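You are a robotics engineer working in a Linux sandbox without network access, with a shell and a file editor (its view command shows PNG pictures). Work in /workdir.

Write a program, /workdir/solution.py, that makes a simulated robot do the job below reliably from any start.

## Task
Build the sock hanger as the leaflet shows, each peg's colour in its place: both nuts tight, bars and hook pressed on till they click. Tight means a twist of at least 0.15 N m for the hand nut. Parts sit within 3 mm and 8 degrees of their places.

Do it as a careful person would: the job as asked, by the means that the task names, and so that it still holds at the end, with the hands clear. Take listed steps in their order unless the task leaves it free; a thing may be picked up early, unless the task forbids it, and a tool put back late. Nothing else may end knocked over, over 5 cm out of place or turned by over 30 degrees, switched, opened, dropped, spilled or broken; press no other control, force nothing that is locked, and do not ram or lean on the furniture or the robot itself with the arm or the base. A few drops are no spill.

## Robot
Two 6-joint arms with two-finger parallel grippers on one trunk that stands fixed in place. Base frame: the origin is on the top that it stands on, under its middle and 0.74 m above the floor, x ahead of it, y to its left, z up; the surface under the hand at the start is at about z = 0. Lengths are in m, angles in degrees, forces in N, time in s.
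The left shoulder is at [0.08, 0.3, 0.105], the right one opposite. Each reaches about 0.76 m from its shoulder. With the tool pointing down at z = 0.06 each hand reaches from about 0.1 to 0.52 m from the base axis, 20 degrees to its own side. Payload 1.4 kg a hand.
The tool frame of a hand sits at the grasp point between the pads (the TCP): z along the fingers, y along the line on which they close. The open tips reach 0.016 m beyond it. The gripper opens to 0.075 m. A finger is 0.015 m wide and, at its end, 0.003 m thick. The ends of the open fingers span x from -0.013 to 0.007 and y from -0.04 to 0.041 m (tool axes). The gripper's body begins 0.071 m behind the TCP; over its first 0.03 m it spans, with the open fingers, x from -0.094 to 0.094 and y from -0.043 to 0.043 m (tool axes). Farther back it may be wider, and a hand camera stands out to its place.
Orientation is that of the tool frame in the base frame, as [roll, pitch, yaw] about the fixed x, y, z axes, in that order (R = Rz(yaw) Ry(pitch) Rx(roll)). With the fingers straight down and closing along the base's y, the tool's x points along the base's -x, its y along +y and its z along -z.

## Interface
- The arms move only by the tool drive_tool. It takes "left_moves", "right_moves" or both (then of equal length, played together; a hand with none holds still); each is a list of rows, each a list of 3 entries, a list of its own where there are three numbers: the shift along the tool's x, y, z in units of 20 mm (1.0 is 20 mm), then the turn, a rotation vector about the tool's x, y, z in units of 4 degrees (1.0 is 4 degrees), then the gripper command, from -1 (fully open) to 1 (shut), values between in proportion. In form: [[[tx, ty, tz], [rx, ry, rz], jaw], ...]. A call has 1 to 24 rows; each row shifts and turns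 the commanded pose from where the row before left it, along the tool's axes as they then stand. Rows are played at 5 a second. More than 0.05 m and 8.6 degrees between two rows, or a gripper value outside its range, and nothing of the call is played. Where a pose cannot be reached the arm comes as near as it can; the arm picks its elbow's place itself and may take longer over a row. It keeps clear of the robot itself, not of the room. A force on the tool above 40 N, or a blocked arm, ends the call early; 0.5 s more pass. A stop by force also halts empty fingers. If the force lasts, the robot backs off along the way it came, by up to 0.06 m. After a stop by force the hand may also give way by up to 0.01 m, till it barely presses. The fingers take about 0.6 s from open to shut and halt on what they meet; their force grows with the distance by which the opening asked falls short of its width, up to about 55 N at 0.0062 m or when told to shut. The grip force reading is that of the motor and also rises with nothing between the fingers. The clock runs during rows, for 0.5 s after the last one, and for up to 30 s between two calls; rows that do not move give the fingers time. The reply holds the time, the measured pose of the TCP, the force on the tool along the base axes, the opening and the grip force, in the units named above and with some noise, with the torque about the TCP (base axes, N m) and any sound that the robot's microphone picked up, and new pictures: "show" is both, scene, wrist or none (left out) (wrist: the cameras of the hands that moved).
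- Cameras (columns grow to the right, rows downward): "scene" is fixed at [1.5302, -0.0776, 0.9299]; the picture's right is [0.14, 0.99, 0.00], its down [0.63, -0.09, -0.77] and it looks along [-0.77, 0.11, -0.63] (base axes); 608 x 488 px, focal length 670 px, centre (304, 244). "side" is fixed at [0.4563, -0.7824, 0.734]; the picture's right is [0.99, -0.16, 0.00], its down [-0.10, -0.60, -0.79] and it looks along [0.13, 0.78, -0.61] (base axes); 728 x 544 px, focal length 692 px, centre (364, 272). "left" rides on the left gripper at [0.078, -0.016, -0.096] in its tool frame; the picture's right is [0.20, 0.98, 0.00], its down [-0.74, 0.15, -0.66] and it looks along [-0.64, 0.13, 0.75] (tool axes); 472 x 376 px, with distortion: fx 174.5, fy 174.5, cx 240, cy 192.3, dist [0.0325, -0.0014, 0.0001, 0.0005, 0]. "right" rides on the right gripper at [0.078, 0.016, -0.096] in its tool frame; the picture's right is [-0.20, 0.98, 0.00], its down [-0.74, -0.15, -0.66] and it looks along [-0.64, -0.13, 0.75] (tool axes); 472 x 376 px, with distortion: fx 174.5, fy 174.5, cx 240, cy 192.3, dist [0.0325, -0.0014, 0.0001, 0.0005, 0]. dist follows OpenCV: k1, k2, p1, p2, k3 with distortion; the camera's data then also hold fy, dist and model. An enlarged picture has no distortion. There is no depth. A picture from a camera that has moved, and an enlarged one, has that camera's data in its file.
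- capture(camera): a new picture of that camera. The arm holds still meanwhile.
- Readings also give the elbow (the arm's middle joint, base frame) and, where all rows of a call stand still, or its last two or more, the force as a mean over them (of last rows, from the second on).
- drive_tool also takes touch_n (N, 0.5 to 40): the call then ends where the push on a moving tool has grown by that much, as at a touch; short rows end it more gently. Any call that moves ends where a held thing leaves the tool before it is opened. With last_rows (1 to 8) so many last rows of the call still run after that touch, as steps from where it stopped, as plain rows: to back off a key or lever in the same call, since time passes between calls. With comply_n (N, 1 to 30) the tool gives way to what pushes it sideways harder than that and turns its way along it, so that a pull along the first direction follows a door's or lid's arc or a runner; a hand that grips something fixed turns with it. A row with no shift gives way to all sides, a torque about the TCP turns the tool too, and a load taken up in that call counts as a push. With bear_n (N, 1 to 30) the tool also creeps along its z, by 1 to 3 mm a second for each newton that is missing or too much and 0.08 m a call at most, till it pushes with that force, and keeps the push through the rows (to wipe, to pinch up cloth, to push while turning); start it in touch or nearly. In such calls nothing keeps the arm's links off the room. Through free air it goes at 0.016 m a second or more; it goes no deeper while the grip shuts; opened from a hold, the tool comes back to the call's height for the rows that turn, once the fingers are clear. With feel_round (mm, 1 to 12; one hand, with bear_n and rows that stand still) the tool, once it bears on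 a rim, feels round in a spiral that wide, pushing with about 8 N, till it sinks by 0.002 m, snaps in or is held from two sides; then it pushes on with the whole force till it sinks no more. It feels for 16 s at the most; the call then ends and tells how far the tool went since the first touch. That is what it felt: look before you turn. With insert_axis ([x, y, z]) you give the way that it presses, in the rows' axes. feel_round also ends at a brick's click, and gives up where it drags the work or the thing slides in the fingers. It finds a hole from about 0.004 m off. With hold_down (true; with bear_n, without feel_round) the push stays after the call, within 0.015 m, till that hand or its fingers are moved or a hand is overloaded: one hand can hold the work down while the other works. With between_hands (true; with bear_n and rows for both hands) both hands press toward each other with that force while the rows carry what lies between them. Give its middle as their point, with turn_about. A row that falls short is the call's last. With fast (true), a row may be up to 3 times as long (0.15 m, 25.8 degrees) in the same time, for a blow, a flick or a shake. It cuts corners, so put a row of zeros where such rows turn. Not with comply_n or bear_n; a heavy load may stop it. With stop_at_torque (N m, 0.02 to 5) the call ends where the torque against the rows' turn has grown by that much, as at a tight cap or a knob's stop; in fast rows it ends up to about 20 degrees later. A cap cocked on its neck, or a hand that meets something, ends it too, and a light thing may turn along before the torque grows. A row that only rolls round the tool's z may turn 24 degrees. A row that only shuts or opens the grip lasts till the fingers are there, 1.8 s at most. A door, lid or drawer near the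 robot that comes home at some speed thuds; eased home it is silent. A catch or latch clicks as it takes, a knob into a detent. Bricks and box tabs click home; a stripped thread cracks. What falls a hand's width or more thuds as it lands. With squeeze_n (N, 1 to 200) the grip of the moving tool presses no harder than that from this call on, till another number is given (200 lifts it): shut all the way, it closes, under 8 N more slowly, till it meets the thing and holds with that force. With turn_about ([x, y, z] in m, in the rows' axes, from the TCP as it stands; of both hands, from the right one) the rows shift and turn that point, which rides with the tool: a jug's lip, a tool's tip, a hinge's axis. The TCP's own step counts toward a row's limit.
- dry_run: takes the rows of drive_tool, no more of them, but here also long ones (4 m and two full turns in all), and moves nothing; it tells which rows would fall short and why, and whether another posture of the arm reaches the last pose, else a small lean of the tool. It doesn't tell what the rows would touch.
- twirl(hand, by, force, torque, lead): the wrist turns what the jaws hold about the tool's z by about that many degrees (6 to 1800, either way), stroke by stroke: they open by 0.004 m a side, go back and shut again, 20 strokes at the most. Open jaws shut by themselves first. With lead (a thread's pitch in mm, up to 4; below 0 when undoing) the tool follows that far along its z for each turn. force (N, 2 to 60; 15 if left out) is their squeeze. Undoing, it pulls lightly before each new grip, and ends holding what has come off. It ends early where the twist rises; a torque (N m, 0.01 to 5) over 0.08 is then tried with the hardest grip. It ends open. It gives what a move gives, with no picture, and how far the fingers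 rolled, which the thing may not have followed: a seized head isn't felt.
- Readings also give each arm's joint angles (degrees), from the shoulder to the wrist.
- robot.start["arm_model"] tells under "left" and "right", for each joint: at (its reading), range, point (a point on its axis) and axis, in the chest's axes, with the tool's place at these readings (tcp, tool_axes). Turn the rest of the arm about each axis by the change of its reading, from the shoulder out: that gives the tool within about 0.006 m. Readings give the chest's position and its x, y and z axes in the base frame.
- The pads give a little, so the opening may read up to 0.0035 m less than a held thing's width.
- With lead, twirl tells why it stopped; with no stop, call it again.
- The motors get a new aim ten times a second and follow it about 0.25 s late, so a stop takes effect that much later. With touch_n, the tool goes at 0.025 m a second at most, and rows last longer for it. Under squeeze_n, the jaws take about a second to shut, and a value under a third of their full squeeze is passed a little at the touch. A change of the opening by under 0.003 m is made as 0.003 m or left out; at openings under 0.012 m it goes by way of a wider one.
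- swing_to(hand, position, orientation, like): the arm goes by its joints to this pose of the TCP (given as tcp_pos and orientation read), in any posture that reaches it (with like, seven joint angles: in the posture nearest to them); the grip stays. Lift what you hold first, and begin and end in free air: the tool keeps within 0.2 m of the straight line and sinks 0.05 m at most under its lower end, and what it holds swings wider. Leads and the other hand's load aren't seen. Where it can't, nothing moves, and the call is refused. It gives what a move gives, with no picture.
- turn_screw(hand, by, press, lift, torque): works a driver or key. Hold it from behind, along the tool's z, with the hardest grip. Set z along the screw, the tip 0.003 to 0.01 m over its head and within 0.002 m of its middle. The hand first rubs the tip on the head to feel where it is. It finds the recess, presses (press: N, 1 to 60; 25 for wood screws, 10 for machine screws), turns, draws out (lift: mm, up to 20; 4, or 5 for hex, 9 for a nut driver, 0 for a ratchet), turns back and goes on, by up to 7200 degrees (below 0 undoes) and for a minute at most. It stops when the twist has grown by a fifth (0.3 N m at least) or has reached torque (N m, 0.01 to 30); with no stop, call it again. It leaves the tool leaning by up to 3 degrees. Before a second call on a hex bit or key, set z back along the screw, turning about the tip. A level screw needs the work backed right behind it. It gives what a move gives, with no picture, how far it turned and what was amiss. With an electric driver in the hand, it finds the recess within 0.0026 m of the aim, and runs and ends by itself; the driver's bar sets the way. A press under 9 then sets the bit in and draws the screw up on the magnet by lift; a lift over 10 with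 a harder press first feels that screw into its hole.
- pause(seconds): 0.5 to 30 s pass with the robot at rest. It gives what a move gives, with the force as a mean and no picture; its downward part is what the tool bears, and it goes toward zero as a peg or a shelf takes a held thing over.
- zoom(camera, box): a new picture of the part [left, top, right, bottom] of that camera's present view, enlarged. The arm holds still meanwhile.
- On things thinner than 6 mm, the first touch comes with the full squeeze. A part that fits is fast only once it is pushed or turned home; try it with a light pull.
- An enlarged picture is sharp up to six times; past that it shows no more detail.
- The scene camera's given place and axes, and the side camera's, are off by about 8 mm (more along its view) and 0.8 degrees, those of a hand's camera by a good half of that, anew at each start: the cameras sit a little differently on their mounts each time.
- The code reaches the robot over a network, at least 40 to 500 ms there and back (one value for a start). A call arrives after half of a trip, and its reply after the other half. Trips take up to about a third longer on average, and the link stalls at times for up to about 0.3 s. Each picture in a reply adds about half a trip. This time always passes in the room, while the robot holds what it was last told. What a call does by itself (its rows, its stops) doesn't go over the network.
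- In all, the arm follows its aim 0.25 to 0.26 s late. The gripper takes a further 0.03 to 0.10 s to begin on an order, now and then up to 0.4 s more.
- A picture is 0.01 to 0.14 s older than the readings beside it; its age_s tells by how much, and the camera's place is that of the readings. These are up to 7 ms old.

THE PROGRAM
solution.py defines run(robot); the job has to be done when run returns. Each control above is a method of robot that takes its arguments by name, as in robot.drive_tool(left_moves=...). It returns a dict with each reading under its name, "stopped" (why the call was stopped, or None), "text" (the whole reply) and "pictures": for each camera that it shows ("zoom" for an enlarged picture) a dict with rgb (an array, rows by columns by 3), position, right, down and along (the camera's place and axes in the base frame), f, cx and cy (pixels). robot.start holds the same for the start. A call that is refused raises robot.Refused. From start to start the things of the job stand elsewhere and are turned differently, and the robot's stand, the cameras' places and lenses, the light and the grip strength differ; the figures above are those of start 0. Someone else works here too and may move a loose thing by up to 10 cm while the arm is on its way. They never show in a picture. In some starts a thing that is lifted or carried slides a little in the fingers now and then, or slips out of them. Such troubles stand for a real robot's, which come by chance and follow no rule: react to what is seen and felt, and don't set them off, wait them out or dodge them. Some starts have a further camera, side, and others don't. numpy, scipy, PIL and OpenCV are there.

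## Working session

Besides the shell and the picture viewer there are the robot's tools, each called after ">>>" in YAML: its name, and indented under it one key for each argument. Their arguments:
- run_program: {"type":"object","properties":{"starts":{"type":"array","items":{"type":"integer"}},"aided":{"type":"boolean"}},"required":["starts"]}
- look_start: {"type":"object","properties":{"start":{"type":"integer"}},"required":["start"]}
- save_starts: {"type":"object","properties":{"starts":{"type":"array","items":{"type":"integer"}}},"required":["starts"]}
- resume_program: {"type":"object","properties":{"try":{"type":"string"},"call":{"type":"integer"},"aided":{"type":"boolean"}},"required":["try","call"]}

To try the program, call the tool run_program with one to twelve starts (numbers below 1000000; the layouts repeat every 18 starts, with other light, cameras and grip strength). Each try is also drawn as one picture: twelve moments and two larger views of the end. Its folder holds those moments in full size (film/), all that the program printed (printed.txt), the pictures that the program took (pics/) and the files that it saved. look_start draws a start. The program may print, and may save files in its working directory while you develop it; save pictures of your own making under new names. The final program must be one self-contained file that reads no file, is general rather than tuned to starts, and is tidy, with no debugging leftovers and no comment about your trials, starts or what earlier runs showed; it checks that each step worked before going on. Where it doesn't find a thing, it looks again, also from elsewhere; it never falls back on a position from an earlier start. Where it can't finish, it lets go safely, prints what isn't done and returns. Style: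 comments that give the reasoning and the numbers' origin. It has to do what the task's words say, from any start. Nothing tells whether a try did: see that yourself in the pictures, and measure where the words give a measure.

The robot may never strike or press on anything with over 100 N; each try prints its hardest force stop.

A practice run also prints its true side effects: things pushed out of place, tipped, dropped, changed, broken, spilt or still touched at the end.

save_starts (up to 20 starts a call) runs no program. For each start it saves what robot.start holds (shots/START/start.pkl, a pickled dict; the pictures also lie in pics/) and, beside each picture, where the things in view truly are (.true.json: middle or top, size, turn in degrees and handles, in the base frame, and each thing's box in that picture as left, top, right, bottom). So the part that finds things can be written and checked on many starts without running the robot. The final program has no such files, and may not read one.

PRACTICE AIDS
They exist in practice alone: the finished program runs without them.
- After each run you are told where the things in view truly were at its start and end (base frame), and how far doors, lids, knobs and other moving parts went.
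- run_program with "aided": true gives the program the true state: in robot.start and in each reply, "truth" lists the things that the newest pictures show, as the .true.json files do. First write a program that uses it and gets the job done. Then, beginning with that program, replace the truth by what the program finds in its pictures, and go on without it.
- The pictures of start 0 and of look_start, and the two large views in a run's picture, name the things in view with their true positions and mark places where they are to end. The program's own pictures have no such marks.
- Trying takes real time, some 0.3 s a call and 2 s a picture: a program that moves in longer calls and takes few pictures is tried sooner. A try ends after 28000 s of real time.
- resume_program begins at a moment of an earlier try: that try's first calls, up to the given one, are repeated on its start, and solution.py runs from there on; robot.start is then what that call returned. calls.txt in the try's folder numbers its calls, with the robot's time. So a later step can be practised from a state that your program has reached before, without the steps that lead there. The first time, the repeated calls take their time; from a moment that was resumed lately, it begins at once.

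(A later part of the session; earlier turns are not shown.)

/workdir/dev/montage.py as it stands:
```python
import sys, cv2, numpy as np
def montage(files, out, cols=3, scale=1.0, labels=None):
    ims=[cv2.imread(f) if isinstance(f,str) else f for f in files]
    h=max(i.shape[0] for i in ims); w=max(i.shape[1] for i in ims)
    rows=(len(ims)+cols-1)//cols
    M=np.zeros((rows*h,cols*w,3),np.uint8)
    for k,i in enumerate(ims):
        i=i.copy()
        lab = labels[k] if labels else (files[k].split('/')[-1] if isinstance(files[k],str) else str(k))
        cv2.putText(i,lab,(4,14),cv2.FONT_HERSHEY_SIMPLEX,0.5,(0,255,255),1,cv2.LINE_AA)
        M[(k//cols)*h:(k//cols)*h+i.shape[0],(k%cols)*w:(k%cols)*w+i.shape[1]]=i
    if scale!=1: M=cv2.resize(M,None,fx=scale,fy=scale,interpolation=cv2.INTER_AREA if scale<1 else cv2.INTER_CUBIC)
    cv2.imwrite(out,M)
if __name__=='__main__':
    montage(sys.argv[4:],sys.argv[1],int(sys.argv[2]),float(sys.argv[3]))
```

```bash
cd /workdir; cat src/75_finding.py
```

```text
# ---------------------------------------------------------------- finding things

def paint_distance(features, paint):
    """How unlike a paint each colour is, in standard deviations. Shade and sheen change the
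    brightness and the saturation much, but the hue hardly at all."""
    nominal = PAINT_FEATURES[paint]
    vivid = np.linalg.norm(nominal[..., 1:], axis=-1)
    hue, off = unit(nominal[..., 1:]), features - nominal * (1, 0.8, 0.8)
    along = np.sum(off[..., 1:] * hue, -1)
    across = np.linalg.norm(off[..., 1:] - along[..., None] * hue, axis=-1)
    return np.sqrt((off[..., 0] / (0.11 + 0.28 * vivid)) ** 2 + (along / (0.05 + 0.18 * vivid)) ** 2 + (across / 0.05) ** 2)


class Clues:
    """A view at a third of its size, beside what the known things would look like in it."""

    def __init__(self, view, known=()):
        self.view, self.features = view, view.features(1.0)[1::3, 1::3]
        grid = np.stack(np.meshgrid(*(np.arange(1, size, 3) for size in view.size)), -1)
        self.rays = view.rays(grid.reshape(-1, 2))
        self.depth, self.paint = np.full(grid.shape[:2], np.inf), np.full(grid.shape[:2], -1)
        self.explain(list(known) + view.shades)
        mat = self.paint == PAINTS.index('mat')
        if mat.mean() > 0.02:  # the mat is a neutral grey, so it shows the camera's colour cast
            self.features = self.features - np.median(self.features[mat] - PAINT_FEATURES[self.paint[mat]], 0) * np.float32([0, 1, 1])

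    def explain(self, bodies):
        depth, paint = (hit.reshape(self.depth.shape) for hit in first_hits(bodies, self.view.eye.world()[:3, 3], self.rays))
        self.paint, self.depth = np.where(depth < self.depth, paint, self.paint), np.minimum(depth, self.depth)

    def seek(self, paint):
        """Rates each pixel, from -1 to 1, for showing this paint rather than what is known to be there."""
        paint = PAINTS.index(paint)
        known = np.where(self.paint < 0, 2.5, np.minimum(paint_distance(self.features, self.paint), 3))
        for ground in ('mat', 'table'):  # these shine, so they are compared with themselves, as a whole and nearby
            mask = self.paint == PAINTS.index(ground)
            if mask.any():
                blur = self.view.f / 3 * 0.02 / np.median(self.depth[mask])
                near = cv2.GaussianBlur(np.dstack([self.features, mask]) * mask[..., None], (0, 0), blur)[mask]
                usual = np.array(np.broadcast_arrays(np.median(self.features[mask], 0), near[:, :3] / near[:, 3:]))
                known[mask] = np.minimum(np.linalg.norm(self.features[mask] - usual, axis=2).min(0) / 0.07, 3)
        self.rating = np.clip(np.maximum(known, 1.2) - np.maximum(paint_distance(self.features, paint), 1.2), -0.4, 1)
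        alike = cv2.dilate((self.paint == paint).astype(np.uint8), np.ones((3, 3))) > 0
        self.rating[alike] = np.minimum(self.rating[alike], 0)
        wide = cv2.GaussianBlur(self.rating, (0, 0), self.view.f / 3 * 0.025 / np.median(self.depth[self.paint >= 0]))
        self.rating -= np.clip(2 * wide - 0.3, 0, np.maximum(self.rating, 0))  # no part is as big as a table or an arm

    def rate(self, points):
        """The rating at each point, or 0 where it can't be seen."""
        local = apply(inv(self.view.eye.world()), points).astype(np.float32)
        at = np.floor((self.view.centre + 0.5 + self.view.f * local[..., :2] / np.maximum(local[..., 2:], 0.01)) / 3).astype(int)
        inside = np.all((at >= 0) & (at < self.rating.shape[::-1]), -1)
        column, row = np.moveaxis(at * inside[..., None], -1, 0)
        return self.rating[row, column] * (inside & (np.linalg.norm(local, axis=-1) < self.depth[row, column] + 4 * MM))


def merits(clues, Ts, points, weights=1.0):
    """How well the views agree with a thing's points, for each of a batch of its poses."""
    out = []
    for batch in np.array_split(Ts, len(Ts) // 4000 + 1):
        placed = points @ batch[:, :3, :3].transpose(0, 2, 1) + batch[:, None, :3, 3]
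        out.append(sum(clue.rate(placed) for clue in clues))
    return np.mean(np.concatenate(out) * weights, 1)


def likeness(clues, Ts, name):
    """The merits of poses of a part. Its lit side tells most: in the shade, grey is as dark as the mat."""
    points, normals = CORES[name]
    lit = np.clip(Ts[:, 2, :3] @ normals.T + 0.25, 0, 1)
    return merits(clues, Ts, points, lit / lit.mean(1, keepdims=True))


def apart(places, merit, distance, most):
    """Indices of the best places, no two of them close together."""
    picks, left = [], np.argsort(-merit)
    while len(left) and len(picks) < most:
        picks.append(left[0])
        left = left[np.linalg.norm(places[left] - places[left[0]], axis=1) > distance]
    return picks


def core_points(shape, count=120):
    """Points just under the surface of a shape, and the way out from each."""
    points = np.random.default_rng(0).uniform(shape.low, shape.high, (40000, 3))
    points = points[np.abs(shape.gap(points) + 1.2 * MM) < 0.7 * MM][:count]
    return points, unit(shape.gap(points[:, None] + 2.5 * MM * np.eye(3)) - shape.gap(points[:, None] - 2.5 * MM * np.eye(3)))


def patch(x, y, counts):
    """Points (m) of a grid over a level oblong (mm), and points 15 mm outside its rim."""
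    xs, ys = (np.linspace(low + 15, high - 15, count) for (low, high), count in zip((x, y), counts))
    inside = [(a, b, 0) for a in xs for b in ys]
    outside = [(a, b, 0) for a in xs for b in (y[0] - 15, y[1] + 15)] + [(a, b, 0) for a in (x[0] - 15, x[1] + 15) for b in ys]
    return np.array(inside + outside) * MM, np.r_[np.ones(len(inside)), -np.ones(len(outside))]


PAGE = LEAFLET_BOARD @ pose(rot_z(math.pi) @ rot_x(90 * DEG))  # x to the reader's right, y up the page
SEATS = {'spine': [shift(z=SPINE_TOP * MM)],
         **dict.fromkeys(COLOURS, [shift(x * MM, k * RACK_PITCH * MM, RACK_TOP * MM) for x in RACK_ROWS for k in range(-2, 3)])}
KIT_LIST = ['spine'] + 4 * ['blue'] + 4 * ['yellow'] + 2 * ['red'] + 4 * ['bar'] + 2 * ['nut'] + ['post', 'hook']
RESTS = np.array([np.eye(3), rot_x(math.pi), rot_x(90 * DEG), rot_x(-90 * DEG), rot_y(90 * DEG), rot_y(-90 * DEG)])
CELL = 3 * MM
CELLS = np.stack(np.meshgrid(np.arange(-0.5, 0.47, CELL), np.arange(-0.36, 0.19, CELL), [0.0], indexing='ij'), -1)[:, :, 0]
ON_MAT = np.all(np.abs(CELLS[..., :2]) < (0.37, 0.128), -1)
UNKNOWN_SHAPE = Shape([box(about(0, 740), about(0, 255), (0, SPINE_TOP + STUD_HEIGHT), 'clear', lines='none')])
# Postures with the hand off the tray and over the bare table, against which the black fingers show well.
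ASIDE = {'left': [np.array([swing, -20, 95, 72, 0, 0]) * DEG for swing in (60, 40)],
         'right': [np.array([-40, -25, 75, pitch, yaw, 0]) * DEG for pitch, yaw in ((76, 0), (60, -15), (60, 15))]}
CORES = {name: core_points(SHAPES[name]) for name in KIT_LIST}
EYES = [[(x, BAR_EYE), (x, -BAR_EYE), (-x, -BAR_EYE), (-x, BAR_EYE)] for x in TENONS[::-1]] + [[(SPINE_EYE, 0), (-SPINE_EYE, 0)]]
PLAN_MIDDLE, PLAN_SCALE = np.array([100.8, 44.6]), 0.364
PART_PAINTS = {'spine': 'white', 'bar': 'teal', 'nut': 'orange', 'post': 'grey', 'hook': 'white', **{c: c for c in COLOURS}}


class Finder(Cell):
    def named(self, name, parent):
        return [thing for thing in self.things if thing.name == name and thing.parent is parent]

    # --- looking

    def sight(self, camera, part):
        """How many points of a part's outline a fixed camera would show, enlarged."""
        width, height = 6 * camera.size
        picture = {'rgb': np.broadcast_to(0, (height, width, 3)), 'f': 6 * camera.f, 'cx': width / 2, 'cy': height / 2}
        return Outline(View(picture, camera.frame), part, self.scene(), 6).plain.sum()

    def look(self, arm, region, free=(), witness=None, pressed=False, attempts=4):
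        """Fits the hand and the free things to its camera's view of a region, and to the view of
        the fixed camera that shows most of the `witness`: the one lacks depth, the other detail."""
        views = [self.snap(arm.camera, region)]
        if witness is not None:
            views.append(self.snap(max(self.fixed, key=lambda camera: self.sight(camera, witness)), region))
        steady = [] if pressed else self.kit()
        bodies = [thing for thing in self.things if thing in steady or set(thing.chain()) & set(free)]
        return self.fit(views, list(free), bodies, attempts)

    def lookout(self, arm, point, earlier=()):
        """A pose of the hand, well clear of things, from which its camera sees a point past the
        fingers; if it can be, from another side than from the `earlier` places."""
        outward = math.atan2(*(point - arm.kin.base)[1::-1])
        best, others = (-math.inf, None), [body for body in self.scene() if body not in arm.bodies()]
        for turn, tilt, distance in itertools.product((0, -30, 30, -60, 60), (0, 15, 30, 45, 60), (0.25, 0.33, 0.42, 0.55)):
            rot = pointing(outward + turn * DEG, tilt * DEG)
            sight = rot @ rot_y(-17 * DEG)[:, 2]  # the middle of what the hand leaves free of the picture
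            place = point - distance * sight
            T = pose(rot, place - rot @ arm.camera.frame.T[:3, 3])
            joints = arm.joints(T)[None]
            if arm.kin.margin(joints) < 8 * DEG:
                continue
            hidden = first_hits(others, place, unit(cube(point, 0.015) - place))[0] < distance - 0.04
            again = sum(max(0, sight @ unit(point - other)) ** 12 for other in earlier)
            merit = -8 * distance - abs(turn) / 100 - 4 * hidden.mean() - 4 * again
            if merit > best[0] and self.gaps(arm, joints, 0.03, self.other(arm).bodies(), reach=0.04).min() > 0.035:
                best = (merit, T)
        return best

    # --- the tray and the leaflet

    def standing_places(self, clues, face, size, counts, most):
        """The likeliest poses of a big thing that stands on the table within the arms' reach and
        turns an oblong face to the camera."""
        points, weights = patch(*size, counts)
        points, clues = apply(face, points), [clues]
        x, y, yaw = np.reshape(np.meshgrid(np.arange(0.1, 0.8, 0.03), np.arange(-0.6, 0.7, 0.03), np.arange(0, 360, 8) * DEG), (3, -1))
        Ts = poses(turns(2, yaw), np.c_[x, y, 0 * x])
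        Ts = Ts[np.sum((Ts @ face)[:, :3, 2] * unit(clues[0].view.eye.T[:3, 3] - Ts[:, :3, 3]), 1) > 0.15]
        for size in (1, 0.6, 0.3):
            best = Ts[np.argsort(-merits(clues, Ts, points, weights))[:300]]
            jitter = self.random.standard_normal((15, 300, 3)) * size
            Ts = (best @ poses(turns(2, jitter[..., 2] * 3 * DEG), jitter * (0.012, 0.012, 0))).reshape(-1, 4, 4)
        ends = np.c_[Ts[:, :2, 3], 0.2 * Ts[:, :2, 0]]
        return Ts[apart(ends, merits(clues, Ts, points, weights), 0.02, most)]

    def find_tray(self, camera):
        """The mat is a dark oblong on the light table; the holders on it tell its ends apart."""
        clues = Clues(self.snap(camera))
        clues.rating = np.clip((np.percentile(clues.features[..., 0], 85) - 0.22 - clues.features[..., 0]) / 0.1, -1, 1)
        tray, told, best = Frame(np.eye(4), standing(10, 1.5), None, SHAPES['tray'], 'tray'), camera.frame.T, (0.45, None)
        for T in self.standing_places(clues, np.eye(4), (about(0, 740), about(0, 255)), (10, 4), 2):
            for turn in (0, math.pi):
                tray.T = T @ pose(rot_z(turn))
                support = Fit([clues.view], [tray], self.scene() + [tray], [camera.frame, tray]).solve().support()[0]
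                best = best_of([best, (support, tray.T, camera.frame.T)])
                camera.frame.T = told
        say('tray', camera.name, best[0])
        return None if best[1] is None else best[1:]

    def find_leaflet(self):
        """The page is light and has print all over it."""
        clues = [Clues(self.snap(camera), self.stand) for camera in self.fixed]
        for clue in clues:
            light = clue.view.features(0.6)[..., 0]
            paper = cv2.morphologyEx(light, cv2.MORPH_CLOSE, np.ones((7, 7)))
            near = clue.view.f * 0.02 / np.linalg.norm(clue.view.eye.T[:3, 3] - self.tray.T[:3, 3])
            ink = cv2.GaussianBlur(((paper - light > 0.06) & (paper > np.percentile(light, 85) - 0.15)).astype(np.float32), (0, 0), near)
            clue.rating = np.clip(np.minimum((paper - np.percentile(light, 85) + 0.2) / 0.08, ink / 0.04 - 1), -1, 1)[1::3, 1::3]
        leaflet, best = Frame(np.eye(4), standing(15, 4), None, SHAPES['leaflet'], 'leaflet'), (0.55, None)
        for clue in clues:
            for leaflet.T in self.standing_places(clue, PAGE, (about(0, LEAFLET_WIDTH), (0, LEAFLET_SLOPE)), (7, 5), 10):
                support, count = Fit([clue.view for clue in clues], [leaflet], self.scene() + [leaflet], [leaflet]).solve().support()
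                best = best_of([best, (support * min(1, count / 100), leaflet.T)])
        say('leaflet', best[0])
        return best[1]

    def pin_to_robot(self):
        """The fixed cameras' places are told to some 2 cm. The arms' feet, whose places are
        exact, show by how much they, and with them the tray, have to be shifted."""
        robot = Frame(shift(*self.tray.T[:2, 3]), standing(20, 0.8))
        feet = [Frame(inv(robot.T) @ arm.foot.T, None, robot, FOOT_SHAPE) for arm in self.arms]
        scene = self.things + feet + [body for arm in self.arms for body in arm.bodies()]
        for camera in self.fixed:
            view = self.snap(camera, cube(self.arms[0].foot.T[:3, 3] * (1, 1, 0), (0.09, 0.15, 0.02)))
            fit = Fit([view], feet, scene, [robot]).solve(4)
            say('pin', *fit.support(), fit.strayed() * MMD)
            if fit.rating() > 0.3:
                break
            fit.undo()
        for frame in [self.tray, self.leaflet] + [camera.frame for camera in self.fixed]:
            frame.T = fit.priors[0] @ inv(robot.T) @ frame.T

    def read_colours(self, camera):
        """The pegs' colours for each group of eyes, from the leaflet's view from above."""
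        spots = [apply(self.leaflet.T @ PAGE, [(np.array(eye) * PLAN_SCALE + PLAN_MIDDLE + (dx, dy)).tolist() + [0]
                                               for eye in eyes for dx in (-1, 1) for dy in (-2, 2)] * np.full(3, MM))
                 for eyes in EYES]
        view = self.snap(camera, np.concatenate([cube(spot, 0.02) for spot in np.concatenate(spots)]))
        seen = [cv2.remap(view.features(0.8), view.pixels(points)[None].astype(np.float32), None, cv2.INTER_LINEAR) for points in spots]
        unlike = {order: [np.median(paint_distance(features, PAINTS.index(paint))) for features, paint in zip(seen, order)]
                  for order in itertools.permutations(COLOURS)}
        best, second = sorted(unlike, key=lambda order: sum(unlike[order]))[:2]
        say('colours', best, np.array(unlike[best]), np.array(unlike[second]))
        return best if max(unlike[best]) < 3.5 and sum(unlike[second]) > sum(unlike[best]) + 3 else None

    # --- the parts

    def relief(self):
        """The height of what a part could lie on, over the cells of the tray's surroundings:
        once for all known things, and once without the high ones, under which a part can roll."""
        above = apply(self.tray.T, 100 * UP)
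        rays = unit(apply(self.tray.T, CELLS.reshape(-1, 3)) - above)
        top = np.maximum(above[2] + rays[:, 2] * first_hits(self.things, above, rays)[0], 0).reshape(CELLS.shape[:2])
        return np.array([top, np.where(top > 0.04, MAT_TOP * MM, top)])

    def guesses(self, name, clues, area, rests):
        """Likely poses of a loose part in an area of the cells. Poses are drawn at random round the
        spots where the views agree on its colour, let down on what lies there, and the fittest breed."""
        shape, relief, to_tray, out = SHAPES[name], self.relief(), inv(self.tray.T), []

        def dropped(Ts, layer):
            skin = apply(to_tray, SKINS[name] @ Ts[:, :3, :3].transpose(0, 2, 1) + Ts[:, None, :3, 3])
            cell = np.clip(np.rint((skin - CELLS[0, 0])[..., :2] / CELL).astype(int), 0, np.array(CELLS.shape[:2]) - 1)
            Ts[:, 2, 3] += np.max(relief[layer, cell[..., 0], cell[..., 1]] - skin[..., 2], 1) + shape.r.max()
            return Ts

        def drawn(seed, count):
            rot = turns(2, self.random.uniform(0, 2 * math.pi, count)) @ self.random.choice(rests, count)
            at_seed = np.einsum('nij,nj->ni', rot, self.random.choice(CORES[name][0], count))
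            return dropped(poses(rot, spots[seed] - at_seed + self.random.normal(0, 3 * MM, (count, 3))), layers[seed])

        heights = np.arange(6 * MM, max(shape.high[2] - shape.low[2], 0.02), 0.01)
        some = area & np.all(np.indices(area.shape) % 2, 0)
        spots = CELLS[some] + UP * (relief[:, None, some, None] + heights[:, None, None])
        layers, spots = np.repeat((0, 1), spots[0].size // 3), apply(self.tray.T, spots.reshape(-1, 3))
        merit = merits(clues, poses(np.eye(3), spots), cube(np.zeros(3), 3 * MM)[[0, 3, 5, 6]]) + 0.01 * layers
        seeds = apart(spots, merit, 0.02, 30)
        promise = np.array([likeness(clues, drawn(seed, 250), name).max() for seed in seeds])
        for seed in np.array(seeds)[apart(spots[seeds], promise, max(0.025, 0.5 * shape.radius), 5)]:
            Ts = drawn(seed, 1500)
            for size in 0.7 ** np.arange(6):
                best = Ts[np.argsort(-likeness(clues, Ts, name))[:40]]
                steps = self.random.normal(0, size * 4 * MM, (8, 40, 3))
                rot = turns(2, 2 * steps[..., 2] / shape.radius) @ best[:, :3, :3]
                young = poses(rot, best[:, :3, 3] + (best[:, :3, :3] - rot) @ shape.middle + steps)
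                Ts = np.r_[best, dropped(young.reshape(-1, 4, 4), layers[seed])]
                if size > 0.6:
                    out += list(Ts[apart(Ts[:, :3, :3].reshape(-1, 9), likeness(clues, Ts, name), 1.5, 3)[1:]])
            out.append(Ts[np.argmax(likeness(clues, Ts, name))])
        return np.reshape(out, (-1, 4, 4))

    def proof(self, part, clues):
        """Fits a part to the views' edges, and rates it by these and by its colour."""
        fit = Fit([clue.view for clue in clues], [part], self.things + self.stand + [part], [part]).solve()
        return fit.rating() + 0.3 * min(1.0, likeness(clues, part.T[None], part.name)[0])

    def likeliest(self, name, clues, near=np.zeros(3), reach=math.inf, enough=0.85, seats=()):
        """The rating and pose of the part of this kind that the views show best among what is not yet known.
        A true pose rates about 1 and a false one about 0.5. Of poses that fit about as well, the plainest
        wins: in a seat, upright, level, askew."""
        for clue in clues:
            clue.seek(PART_PAINTS[name])
        part, found = Frame(np.eye(4), spread(0.4, 0.5), None, SHAPES[name], name), [(0.0, None)]
        seats = np.array(list(seats) + [self.tray.T @ seat for seat in SEATS.get(name, ())])
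        if len(seats):
            part.T = seat = seats[np.argmax(likeness(clues, seats, name))]
            found.append((self.proof(part, clues) + 0.15, seat))
        around = np.linalg.norm(apply(self.tray.T, CELLS)[..., :2] - near[:2], axis=2) < reach
        turn = 3 * MM / part.shape.radius / DEG
        for area, upright in itertools.product((around & ON_MAT, around & ~ON_MAT), (True, False)):
            if area.sum() < 20 or best_of(found)[0] > enough:
                continue
            # A bar's two faces look alike, so it is never taken to lie on its back.
            Ts, level = self.guesses(name, clues, area, RESTS[:1] if upright else RESTS[1 + (name == 'bar'):]), []
            for part.T in Ts[np.argsort(-likeness(clues, Ts, name))[:10]]:
                axes = block_diag(part.T[:3, :3], part.T[:3, :3])
                part.cov = axes.T @ standing(2.5, turn) @ axes
                level.append((self.proof(part, clues) + 0.06 + 0.06 * upright, part.T))
            found += level
            part.cov = spread(2.5, 1.5 * turn)
            for _, part.T in sorted(level, key=lambda entry: -entry[0])[:4 * (best_of(found)[0] < enough)]:
                found.append((self.proof(part, clues), part.T))
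        self.debug = found[1:]
        say('locate', name, round(best_of(found)[0], 2), None if len(found) == 1 else pose_step(self.tray.world(), best_of(found)[1]) * MMD)
        return best_of(found)

    def locate(self, name, clues, least, **limits):
        rating, T = self.likeliest(name, clues, **limits)
        if rating < least:
            return None
        part = self.add(name, inv(self.tray.T) @ T, self.tray)
        for clue in clues:
            clue.explain([part])
        return part

    def keepsake(self, view):
        """Clues from a view, which stay true when the arms move on."""
        view.eye = Frame(view.eye.world())
        view.shades = [Frame(body.world(), shape=body.shape) for arm in self.arms for body in arm.bodies()]
        return Clues(view, self.things + self.stand)

    def fixed_clues(self, regions):
        clues = []
        for camera in self.fixed:
            views = [self.snap(camera, region) for region in regions]
            self.keep(self.fit(views, [], self.kit()))
            clues += [self.keepsake(view) for view in views]
        return clues

    def hand_clues(self, arms, point, size, earlier=()):
        """Takes a hand to where it overlooks a point; what it sees of known things also calibrates it."""
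        places = [clue.view.eye.T[:3, 3] for clue in earlier]
        _, T, arm = best_of([(*self.lookout(arm, point, places), arm) for arm in arms])
        if T is None:
            return []
        self.rest(self.other(arm))
        self.travel(arm, T, 0.03)
        views = [self.snap(arm.camera), self.snap(arm.camera, cube(point, (size, size, 0.04)))]
        self.keep(self.fit(views, [], self.kit()))
        return [self.keepsake(views[1])]

    def find_furniture(self):
        """Finds the tray and the leaflet, and brings the fixed cameras into one frame with the tray."""
        seen = {camera: self.find_tray(camera) for camera in self.fixed}
        seen = {camera: result for camera, result in seen.items() if result}
        if not seen:
            return False
        self.things, self.fixed = [], list(seen)
        self.tray = self.add('tray', seen[self.fixed[0]][0])
        for camera, (tray, eye) in seen.items():
            camera.frame.T, camera.frame.cov = self.tray.T @ inv(tray) @ eye, spread((3, 3, 8), 0.3)
        leaflet = self.find_leaflet()
        if leaflet is not None:
            self.leaflet = self.add('leaflet', leaflet)
        return leaflet is not None

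    def survey(self):
        """Finds everything, and calibrates the hand cameras and the left arm on the way."""
        left, right = self.arms
        for posture in (left.joints(shift(z=0.04) @ left.hand.T), self.HOME['left'], None):
            if self.find_furniture():
                break
            if posture is None:
                raise Trouble('the tray and the leaflet are not both to be seen')
            self.travel(left, posture)
        self.pin_to_robot()

        # Till the parts are found, the arms keep out of the whole space that they could fill.
        self.stand.append(Frame(np.eye(4), None, self.tray, UNKNOWN_SHAPE))
        left.slide(shift(z=0.04) @ left.hand.T)
        right.slide(shift(0, -0.01, 0.03) @ right.hand.T)
        for arm in (right, left):
            if not any(self.travel(arm, posture) or self.find_mount(arm) for posture in ASIDE[arm.side]):
                raise Trouble(f'the {arm.side} camera does not show its fingers')

        on_tray = lambda x: apply(self.tray.T, (x, 0, 0.04))
        clues = self.fixed_clues([apply(self.tray.T, cube((x, 0, 0.05), (0.2, 0.14, 0.05))) for x in (-0.2, 0.2)])
        missing = [name for name in KIT_LIST if name not in SEATS or not self.locate(name, clues, 0.85, reach=0)]
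        for least, spots in ((0.85, (-0.3, 0.05)), (0.85, (-0.33,)), (0.82, (-0.1, -0.3)), (0.78, (0.2, -0.33))):
            for x in spots if missing else ():
                clues += self.hand_clues([left], on_tray(x), 0.13, clues)
            missing = [name for name in missing if not self.locate(name, clues, least)]
        self.stand.pop()
        if missing:
            raise Trouble('not found: ' + ', '.join(missing))
        self.spine = self.named('spine', self.tray)[0]

    def refind(self, part, seats):
        """Seeks a part that has slipped or been moved, in ever wider circles round where it last was."""
        self.things.remove(part)
        clues, last = [], part.world()[:3, 3] * (1, 1, 0) + 0.05 * UP
        for least, size in ((0.85, 0.14), (0.75, 0.14), (0.7, 0.25), (0.62, 0.45)):
            limits = dict(near=last, reach=1.4 * size, enough=1.1, seats=seats)
            clues += self.fixed_clues([cube(last, (size, size, 0.05))])
            rating, T = self.likeliest(part.name, clues, **limits)
            spot = (apply(T, part.shape.middle), part.shape.radius + 0.04) if rating > 0.65 else (last, size)
            clues += self.hand_clues(self.arms, *spot, clues)
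            found = self.locate(part.name, clues, least, **limits)
            if found:
                return found
        raise Trouble(f'the {part.name} is not to be found')
```

```bash
cd /workdir; cat dev/hooks.py; echo ------; cat dev/e28.py; echo ------; cat dev/e25.py; echo -----; cat dev/build.sh; echo ----; cat dev/mock.py
```

```text
# ================= DEV HOOKS =================
import pickle,time,traceback
np.set_printoptions(precision=2,suppress=True,linewidth=190)
LOG=[]; FITS=[]; MMD=np.array([1e3]*3+[1/DEG]*3)
KIT=pose(rot_z(-45*DEG),(0.5165,-0.0075,0))
def at(u,v,z,a=0): return KIT@pose(rot_z(a*DEG),np.array([u,v,z])*MM)
def kp(u,v,z,heading,tilt,roll=0): return KIT@pose(pointing(heading*DEG,tilt*DEG,roll*DEG),np.array([u,v,z])*MM)
class Spy:
    me=None
    def __init__(s,robot): s.r=robot; s.start=robot.start; s.Refused=robot.Refused; s.n=0; s.t=robot.start.get('time',0); s.note={}; Spy.me=s; s.cell=None
    def __getattr__(s,name):
        if name.startswith('__'): raise AttributeError(name)
        f=getattr(s.r,name)
        def g(**kw):
            r=f(**kw); s.n+=1; s.t=r.get('time',s.t)
            rec={k:v for k,v in r.items() if k!='pictures'}
            rec['pictures']={c:{k:v for k,v in p.items() if k!='rgb'} for c,p in (r.get('pictures') or {}).items()}
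            for p in (r.get('pictures') or {}).values(): p['call']=s.n
            LOG.append((s.n,name,kw,rec,dict(s.note,wall=time.time())))
            if r.get('stopped'): say('STOPPED',name,r['stopped'])
            extra=[k for k in r if k not in KNOWN and name!='zoom']
            extra=[k for k in extra if not k.startswith('stop')]
            if extra: say('EXTRA',{k:r[k] for k in extra})
            return r
        return g
    def save(s):
        pickle.dump(({k:v for k,v in s.start.items() if k!='pictures'},LOG,FITS),open('log.pkl','wb'))
KNOWN={'stopped','text','time','pictures','chest position','chest axes','truth'}|{h+'_'+k for h in('left','right') for k in('tcp_pos','orientation','wrist_force','wrist_torque','grip_width','grasp_force','joint angles','elbow','mean force')}|{h+" joints allow a turn about the tool's z of" for h in('left','right')}
LINES=[]
def say(*a):
    LINES.append(f'[{Spy.me.n} {Spy.me.t:.0f}s] '+' '.join(str(x) for x in a))
_vinit=View.__init__
def _vi(self,picture,eye):
    _vinit(self,picture,eye); self.call=picture.get('call',0); self.pic={k:v for k,v in picture.items() if k!='rgb'}
View.__init__=_vi
_solve=Fit.solve
def _fs(self,tries=1):
    t=time.process_time(); _solve(self,tries)
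    FITS.append(dict(n=Spy.me.n,views=[(v.call,v.pic,v.eye.world()) for v in self.views],bodies=[(b.name,b.world(),b in self.bodies,b in self.free) for b in self.scene],
        sup={(v.call,self.scene.index(b)):(float(h.mean()) if len(h) else 0,len(h)) for (v,b),h in self.matched.items()},free=[(f.name,f.world(),np.sqrt(np.diag(self.cov_of(f)))) for f in self.free],strayed=self.strayed(),
        arms={a.side:(a.q.copy(),a.hand.T.copy(),a.camera.frame.T.copy(),a.width) for a in Spy.me.cell.arms} if Spy.me.cell else {},cpu=time.process_time()-t,note=dict(Spy.me.note)))
    st=self.strayed().reshape(-1,6)*MMD
    say('fit',len(FITS)-1,'%.2f/%d'%self.support()+('' if self.agrees() else ' BAD'+str([round(self.support(None,v)[0],2) for v in self.views]))+(' x%d'%tries if tries>1 else ''),' '.join(f'{f.name or "cam"}:{np.linalg.norm(x[:3]):.1f},{np.linalg.norm(x[3:]):.1f}'+('(%.2f/%d)'%self.support(f) if f.shape is not None else '') for f,x in zip(self.free,st)),'cpu%.1f'%FITS[-1]['cpu'])
    return self
Fit.solve=_fs
def guarded(fn,tail=25):
    def run(robot):
        rb=Spy(robot)
        try: fn(rb)
        except Exception: say(traceback.format_exc()[-900:])
        finally:
            rb.save(); open('trace.txt','w').write('\n'.join(LINES)+'\n'); print('\n'.join(LINES[-tail:] if tail else [l for l in LINES if '] fit ' not in l][-12:]))
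    return run
ROW=[['blue','yellow','yellow','blue','blue'],['yellow','red','blue','yellow','red']]
def known_survey(rb):
    c=TOP()(rb); rb.cell=c
    c.tray=c.add('tray',KIT.copy()); c.spine=c.add('spine',at(0,0,88))
    for i in range(4): c.add('bar',at(222.7+41*i,0,20))
    for r in (0,1):
        for i in range(5): c.add(ROW[r][i],at(RACK_ROWS[r],46*(i-2),76))
    c.add('nut',at(30,100,8)); c.add('nut',at(-30,100,8)); c.add('post',at(-335.3,55,8,90)); c.add('hook',at(-335.2,-85,8))
    for t in c.things[1:]: t.T=inv(KIT)@t.T; t.parent=c.tray
    V=[View(rb.start['pictures'][k.name],k.frame) for k in c.fixed]; refs=list(c.things)
    c.leaflet=L=c.add('leaflet',at(-74,-173,0)); L.cov=spread((12,8,.01),(.01,.01,5))
    for v in V: c.keep(c.fit([v],[],refs))
    best=None
    for a in (-8,-4,0,4,8):
        for u in (-60,-75,-90):
            L.T=at(u,-175,0,a); L.cov=spread((6,6,.01),(.01,.01,2)); f=Fit(V,[L],c.scene(),[L]); _solve(f); s=f.support()[0]
            if best is None or s>best[0]: best=(s,L.T)
    L.T=best[1]; say('leaflet',round(best[0],2),pose_step(KIT,L.T)*MMD)
    return c
def who(c,a,q,w,load=None):
    S=c.scene(); g0=c.gaps(a,q[None],w,ignore=S,load=load,reach=.03).min(); out={'own':round(g0*1e3,1)} if g0<.0299 else {}
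    for b in S:
        g=c.gaps(a,q[None],w,ignore=[x for x in S if x is not b],load=load,reach=.03).min()
        if g<g0-1e-6: out[b.name+str(S.index(b))]=round(g*1e3,1)
    return {k:float(v) for k,v in out.items()}
_route=Cell.route
def _rt(self,arm,goal,opening,*a):
    t=time.process_time()
    try: return _route(self,arm,goal,opening,*a)
    except Trouble:
        for q in (arm.joints(),goal): say('noroute',q/DEG,who(self,arm,q,opening,arm.load))
        raise
    finally:
        if time.process_time()-t>2: say('route cpu %.1f'%(time.process_time()-t))
Cell.route=_rt
import io,base64,zlib
def _shared():
    d={'shape:'+k:v for k,v in SHAPES.items()}; d.update({'fs%d'%k:v for k,v in FINGER_SHAPES.items()}); d.update({'ls%d'%k:v for k,v in enumerate(LINK_SHAPES)})
    d.update(foot=FOOT_SHAPE,trunk=TRUNK_SHAPE,robot=Spy.me,room=ROOM,unknown=UNKNOWN_SHAPE); d.update({'cls:'+k:v for k,v in globals().items() if isinstance(v,type) and v.__module__==Cell.__module__}); return d
def checkpoint(c,name):
    ids={id(v):k for k,v in _shared().items()}
    class P(pickle.Pickler):
        def persistent_id(s,o): return ids.get(id(o))
    f=io.BytesIO(); P(f,4).dump((Spy.me.n,c)); open(f'cp_{name}.pkl','wb').write(zlib.compress(f.getvalue())); say('checkpoint',name)
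def restore(rb):
    sh=_shared()
    class U(pickle.Unpickler):
        def persistent_load(s,k): return sh[k]
    rb.n,c=U(io.BytesIO(zlib.decompress(base64.b64decode(CHECKPOINT)))).load(); rb.cell=c
    for a in c.arms:
        if len(a.errors)==24:
            C=np.diag(np.r_[np.zeros(18),(.5*a.SLACK_SIZE)**2,np.zeros(6)]); ix=np.r_[0:18,24:30]; C[np.ix_(ix,ix)]=a.cov; a.cov=C; a.errors=np.r_[a.errors[:18],a.SLACK_SIZE,a.errors[18:]]; a.slack=np.zeros(6)
    c.__class__=TOP()
    for t in c.things[1:]:
        if t.parent is None: t.parent=ROOM
    c.tray.parent=ROOM; c.arms[1].kin.low[0]=-48*DEG
    if not hasattr(c,'fast'): c.fast=set(); c.colours=COLOURS
    for a in c.arms:
        a.held=getattr(a,'held',0)
        if not hasattr(a,'first_cov'): a.first_cov=np.diag(a.ERROR_SIZES**2)
        if not hasattr(a,'lag_var'): a.lag,a.lag_var,a.seen_at,a.strayed=a.LAG.copy(),np.tile(0.3*a.BAND,(2,1))**2,a.q,0.0
    if type(rb.r).__name__=='Mock': rb.r.adopt(c)
    return c
def TOP(): return globals().get('Job') or Handling
def names(c,n): return [t for t in c.things if t.name==n]
def truth(rb,name):
    for e in LOG[::-1]:
        if 'truth' in e[3]: return [t for t in e[3]['truth'] if name in str(t.get('name'))]

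def tilt(T): return round(math.degrees(math.acos(-T[2,2]))),round(math.degrees(math.atan2(T[1,2],T[0,2]))),(apply(T,(.006,0,.016))*1e3).round()

def stages(c,first=None,last=None,skip=()):
    S=c.steps(); N=[n for n,f in S]
    for n,f in S[N.index(first) if first else 0:N.index(last)+1 if last else None]:
        if n not in skip: t=time.process_time(); f(); checkpoint(c,n); say('cpu',round(time.process_time()-t))
------
def main(rb):
    c=Job(rb); rb.cell=c
    stages(c)
run=guarded(main,2)
------
def main(rb):
    c=known_survey(rb); c.colours=COLOURS
    left,right=c.arms
    left.slide(shift(z=0.04) @ left.hand.T); right.slide(shift(0, -0.01, 0.03) @ right.hand.T); c.rest(right)
    stages(c,'parked')
run=guarded(main,0)
-----
#!/bin/bash
# build.sh [experiment.py [checkpoint.pkl]]
cd /workdir
if [ -n "$1" ]; then cat src/*.py dev/hooks.py "$1" > solution.py; else cat src/*.py > solution.py; fi
if [ -n "$2" ]; then echo "CHECKPOINT='$(base64 -w0 $2)'" >> solution.py; fi
----
"""Kinematic stand-in for the robot: catches Python errors and joint limits before a real run."""
import pickle,sys,os,numpy as np,time
src=open('solution.py').read(); G={}; exec(compile(src,'solution.py','exec'),G); globals().update({k:v for k,v in G.items() if not k.startswith('__')})
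class Mock:
    class Refused(Exception): pass
    def __init__(s,n=1):
        s.start=pickle.load(open(f'shots/{n}/start.pkl','rb')); s.t=0; s.n=0; s.pics=0; s.w={'left':.075,'right':.075}
        s.T={h:pose(Rotation.from_euler('xyz',s.start[h+'_orientation'],degrees=True).as_matrix(),s.start[h+'_tcp_pos']) for h in ('left','right')}
        s.K={h:Kinematics(s.start['arm_model'][h],s.start['chest position']) for h in s.T}
        s.mount={h:inv(s.T[h])@camera_pose(s.start['pictures'][h]) for h in s.T}
        s.q={h:s.K[h].joints(s.T[h]) for h in s.T}
    def adopt(s,c):
        for a in c.arms: s.q[a.side]=a.q.copy(); s.T[a.side]=a.kin.tool(a.q if a.aim is None else a.aim); s.w[a.side]=a.width
    def track(s,h):
        c=s.K[h].joints(s.T[h]); assert np.all(np.isfinite(c)); s.q[h]=np.clip(s.q[h],c-Arm.LAG[1],c-Arm.LAG[0])
    def reply(s,show=()):
        r={k:v for k,v in s.start.items() if k not in('pictures','arm_model')}; r['time']=s.t; s.n+=1; r['pictures']={}; R={}; r['text']=''; r.update({'heard':'snap'} if any(a.outer[0][2]>9 for a in getattr(Spy.me.cell,'arms',[])) else {})
        for h in s.T:
            R[h]=T=s.K[h].tool(s.q[h]); r[h+'_grip_width']=s.w[h]
            r[h+'_tcp_pos']=T[:3,3].tolist(); r[h+'_orientation']=Rotation.from_matrix(T[:3,:3]).as_euler('xyz',degrees=True).tolist(); r[h+'_joint angles']=s.K[h].to_reading(s.q[h])
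        for c in show:
            p=dict(s.start['pictures'][c]); s.pics+=1; p['rgb']=p['rgb']*0+100
            if c in s.T:
                E=R[c]@s.mount[c]; p.update(position=E[:3,3],right=E[:3,0],down=E[:3,1],along=E[:3,2])
            r['pictures'][c]=p
        return r
    def drive_tool(s,left_moves=None,right_moves=None,show=None,**kw):
        for h,rows in (('left',left_moves),('right',right_moves)):
            if rows is None: continue
            assert 1<=len(rows)<=24
            k=3 if kw.get('fast') else 1
            for t,w,j in rows:
                assert np.linalg.norm(t)*.02<=.05*k and np.linalg.norm(w)*4<=8.6*k and -1<=j<=1,(t,w,j)
                s.T[h]=step_pose(s.T[h],np.r_[np.array(t)*.02,np.array(w)*4*DEG]); assert s.K[h].margin(s.K[h].joints(s.T[h]))>-.2; s.track(h); s.w[h]=(1-j)/2*.075
            n=len(rows); c=Spy.me.cell
            if c is not None:
                a=c.arms[h=='right']; P=apply(a.hand.T,np.c_[np.full(200,.003),np.linspace(-.02,.02,200),np.full(200,.007)])
                for t in c.things:
                    if t.name not in('tray','spine'):
                        i=np.nonzero(t.shape.gap(apply(inv(t.world()),P))<.006)[0]
                        if len(i): s.w[h]=max(s.w[h],getattr(c,'expect',0) -(.0017 if t.name!='leaflet' else 0))
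        s.t+=.2*n+.7; return s.reply([h for h,m in (('left',left_moves),('right',right_moves)) if m] if show=='wrist' else ())
    def swing_to(s,hand,position,orientation,like=None):
        s.T[hand]=pose(Rotation.from_euler('xyz',orientation,degrees=True).as_matrix(),position); s.t+=1; s.track(hand); return s.reply()
    def pause(s,seconds): s.t+=seconds; return s.reply()
    def capture(s,camera): return s.reply([camera])
    def zoom(s,camera,box):
        r=s.reply([camera]); s.t+=.2; return {'stopped':None,'text':'','pictures':{'zoom':r['pictures'][camera]}}
_g=Handling.grip
def _grip(self,arm,part,hold,*a,**k):
    self.expect=hold.width; return _g(self,arm,part,hold,*a,**k)
Handling.grip=_grip
_t=Handling.turn
def _turn(self,arm,tools,sq,pace,**k):
    self.expect=.022; t,s=_t(self,arm,tools,sq,pace,**k); return t,bool(k)
Handling.turn=_turn
_ml=Job.move_leaflet
def _mv(self,*a): self.expect=.003; return _ml(self,*a)
Job.move_leaflet=_mv
# blank pictures: fits change nothing and claim success
_real=Fit.search
Fit.search=lambda self,scale:(_real(self,scale) if self.views[0].rgb.std()>1 else 0)
_sup=Fit.support
Fit.support=lambda self,body=None,view=None:(_sup(self,body,view) if self.views[0].rgb.std()>1 else (1.,200))
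m=Mock(int(sys.argv[1]) if len(sys.argv)>1 else 1); os.chdir('/tmp'); t0=time.time(); run(m); print('mock ok: calls',m.n,'pictures',m.pics,'time',round(m.t),'cpu',round(time.time()-t0,1))
```

```bash
cd /workdir; cp -r src dev/src_039; grep -h "STOPPED" runs/039_start*/trace.txt | sed 's/^\[[^]]*\] //' | sed 's/[0-9.]\+/N/g' | sort | uniq -c; cat dev/ed.py; cat dev/replay.py | head -60; ls runs/039_start9/ runs/038_start2/ | head -50
```

```text
      1 STOPPED drive_tool stopped in row N (left hand): the held thing left the tool; the commanded pose is now the measured one
     12 STOPPED drive_tool stopped in row N (left hand): the torque grew by the amount asked; the commanded pose is now the measured one
      1 STOPPED drive_tool stopped in row N (right hand): the held thing left the tool; the commanded pose is now the measured one
     11 STOPPED drive_tool stopped in row N (right hand): the torque grew by the amount asked; the commanded pose is now the measured one
class Ed:
    def __init__(s,p): s.p='/workdir/'+p; s.s=open(s.p).read()
    def rep(s,a,b,n=1):
        assert s.s.count(a)==n,(a,s.s.count(a)); s.s=s.s.replace(a,b); return s
    def between(s,a,b,new):
        assert s.s.count(a)==1,(a,s.s.count(a)); i=s.s.index(a); j=s.s.index(b,i+1) if b else len(s.s); s.s=s.s[:i]+new+s.s[j:]; return s
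    def save(s): open(s.p,'w').write(s.s)
"""Replays a logged run offline: calls get the logged replies, whatever their arguments."""
import sys,os,glob,json,pickle
os.chdir('/workdir')
exec(compile(''.join(open(f).read() for f in sorted(glob.glob('src/*.py'))+['dev/hooks.py']),'/tmp/all.py','exec'))
open('/tmp/all.py','w').write(''.join(open(f).read() for f in sorted(glob.glob('src/*.py'))+['dev/hooks.py']))
sys.path.insert(0,'/workdir/dev')
from montage import montage
class End(BaseException): pass
def rgb(f): return cv2.imread(f)[:,:,::-1].copy()
class Replay:
    class Refused(Exception): pass
    def __init__(s,d,upto=10**9):
        s.d=d=d if '/' in d else 'runs/'+d; S,s.log,s.fits=pickle.load(open(d+'/log.pkl','rb')); s.i=0; s.upto=upto
        S['pictures']={os.path.basename(f)[4:-4]:dict(json.load(open(f[:-4]+'.json')),rgb=rgb(f)) for f in glob.glob(d+'/pics/000_*.png')}
        s.start=S
        fs=sorted(glob.glob(d+'/pics/*_zoom.png'),key=lambda f:int(os.path.basename(f).split('_')[0])); ns=[e[0] for e in s.log if e[1]=='zoom']
        s.files=dict(zip(ns,fs[len(fs)-len(ns):]))
    def seek(s,n): s.i=[e[0] for e in s.log].index(n+1)
    def __getattr__(s,name):
        if name.startswith('__'): raise AttributeError(name)
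        def g(**kw):
            if s.i>=len(s.log) or s.log[s.i][0]>s.upto: raise End('end of log')
            n,nm,k,r,note=s.log[s.i]
            if nm!=name or k.get('camera')!=kw.get('camera'): raise End(f'diverged at {n}: logged {nm} {k.get("camera")}, asked {name} {kw.get("camera")}')
            s.i+=1; r=dict(r)
            if nm=='zoom': r['pictures']={'zoom':dict(r['pictures']['zoom'],rgb=rgb(s.files[n]))}
            return r
        return g
def replay(d,cpname=None,upto=10**9):
    global CHECKPOINT
    LINES.clear(); LOG.clear(); FITS.clear()
    r=Replay(d,upto); rb=Spy(r)
    if cpname:
        CHECKPOINT=base64.b64encode(open(cpname if '/' in cpname else f'{r.d}/cp_{cpname}.pkl','rb').read()); c=restore(rb)
        if rb.n<r.log[-1][0]: r.seek(rb.n)
    else: c=Job(rb); rb.cell=c
    return c
def checkpoint(c,name): pass
def overlay(view,bodies,scene,scale=1,spacing=3):
    im=cv2.resize(view.rgb[:,:,::-1].copy(),None,fx=scale,fy=scale,interpolation=cv2.INTER_CUBIC)
    scene=[b for b in scene if view.shows(b)]
    for b in bodies:
        if not view.shows(b): continue
        o=Outline(view,b,scene,spacing/scale)
        for (u,v),pl in zip(o.start,o.plain):
            im[min(int((v+.5)*scale),im.shape[0]-1),min(int((u+.5)*scale),im.shape[1]-1)]=(0,255,0) if pl else (255,0,255)
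    return im
def put(a,q,w=None):
    q=a.joints(q) if np.ndim(q)==2 else q
    a.q=a.reading_for(q); a.q=a.reading_for(q); a.place()
    if w is not None:
        a.width=w
        for f,s in zip(a.fingers,(-1,1)): f.T=shift(y=s*w/2)
runs/038_start2/:
calls.txt
cp_back.pkl
cp_bars.pkl
cp_blue.pkl
cp_end.pkl
cp_hook.pkl
cp_loose.pkl
cp_nut1.pkl
cp_nut2.pkl
cp_parked.pkl
cp_post.pkl
cp_read.pkl
cp_ready.pkl
cp_red.pkl
cp_staged.pkl
cp_yellow.pkl
film
film.png
log.pkl
pics
printed.txt
solution.py
trace.txt

runs/039_start9/:
calls.txt
cp_back.pkl
cp_bars.pkl
cp_blue.pkl
cp_end.pkl
cp_hook.pkl
cp_loose.pkl
cp_nut1.pkl
cp_nut2.pkl
cp_parked.pkl
cp_post.pkl
cp_read.pkl
cp_ready.pkl
cp_red.pkl
cp_staged.pkl
cp_yellow.pkl
film
film.png
log.pkl
pics
printed.txt
solution.py
trace.txt
```

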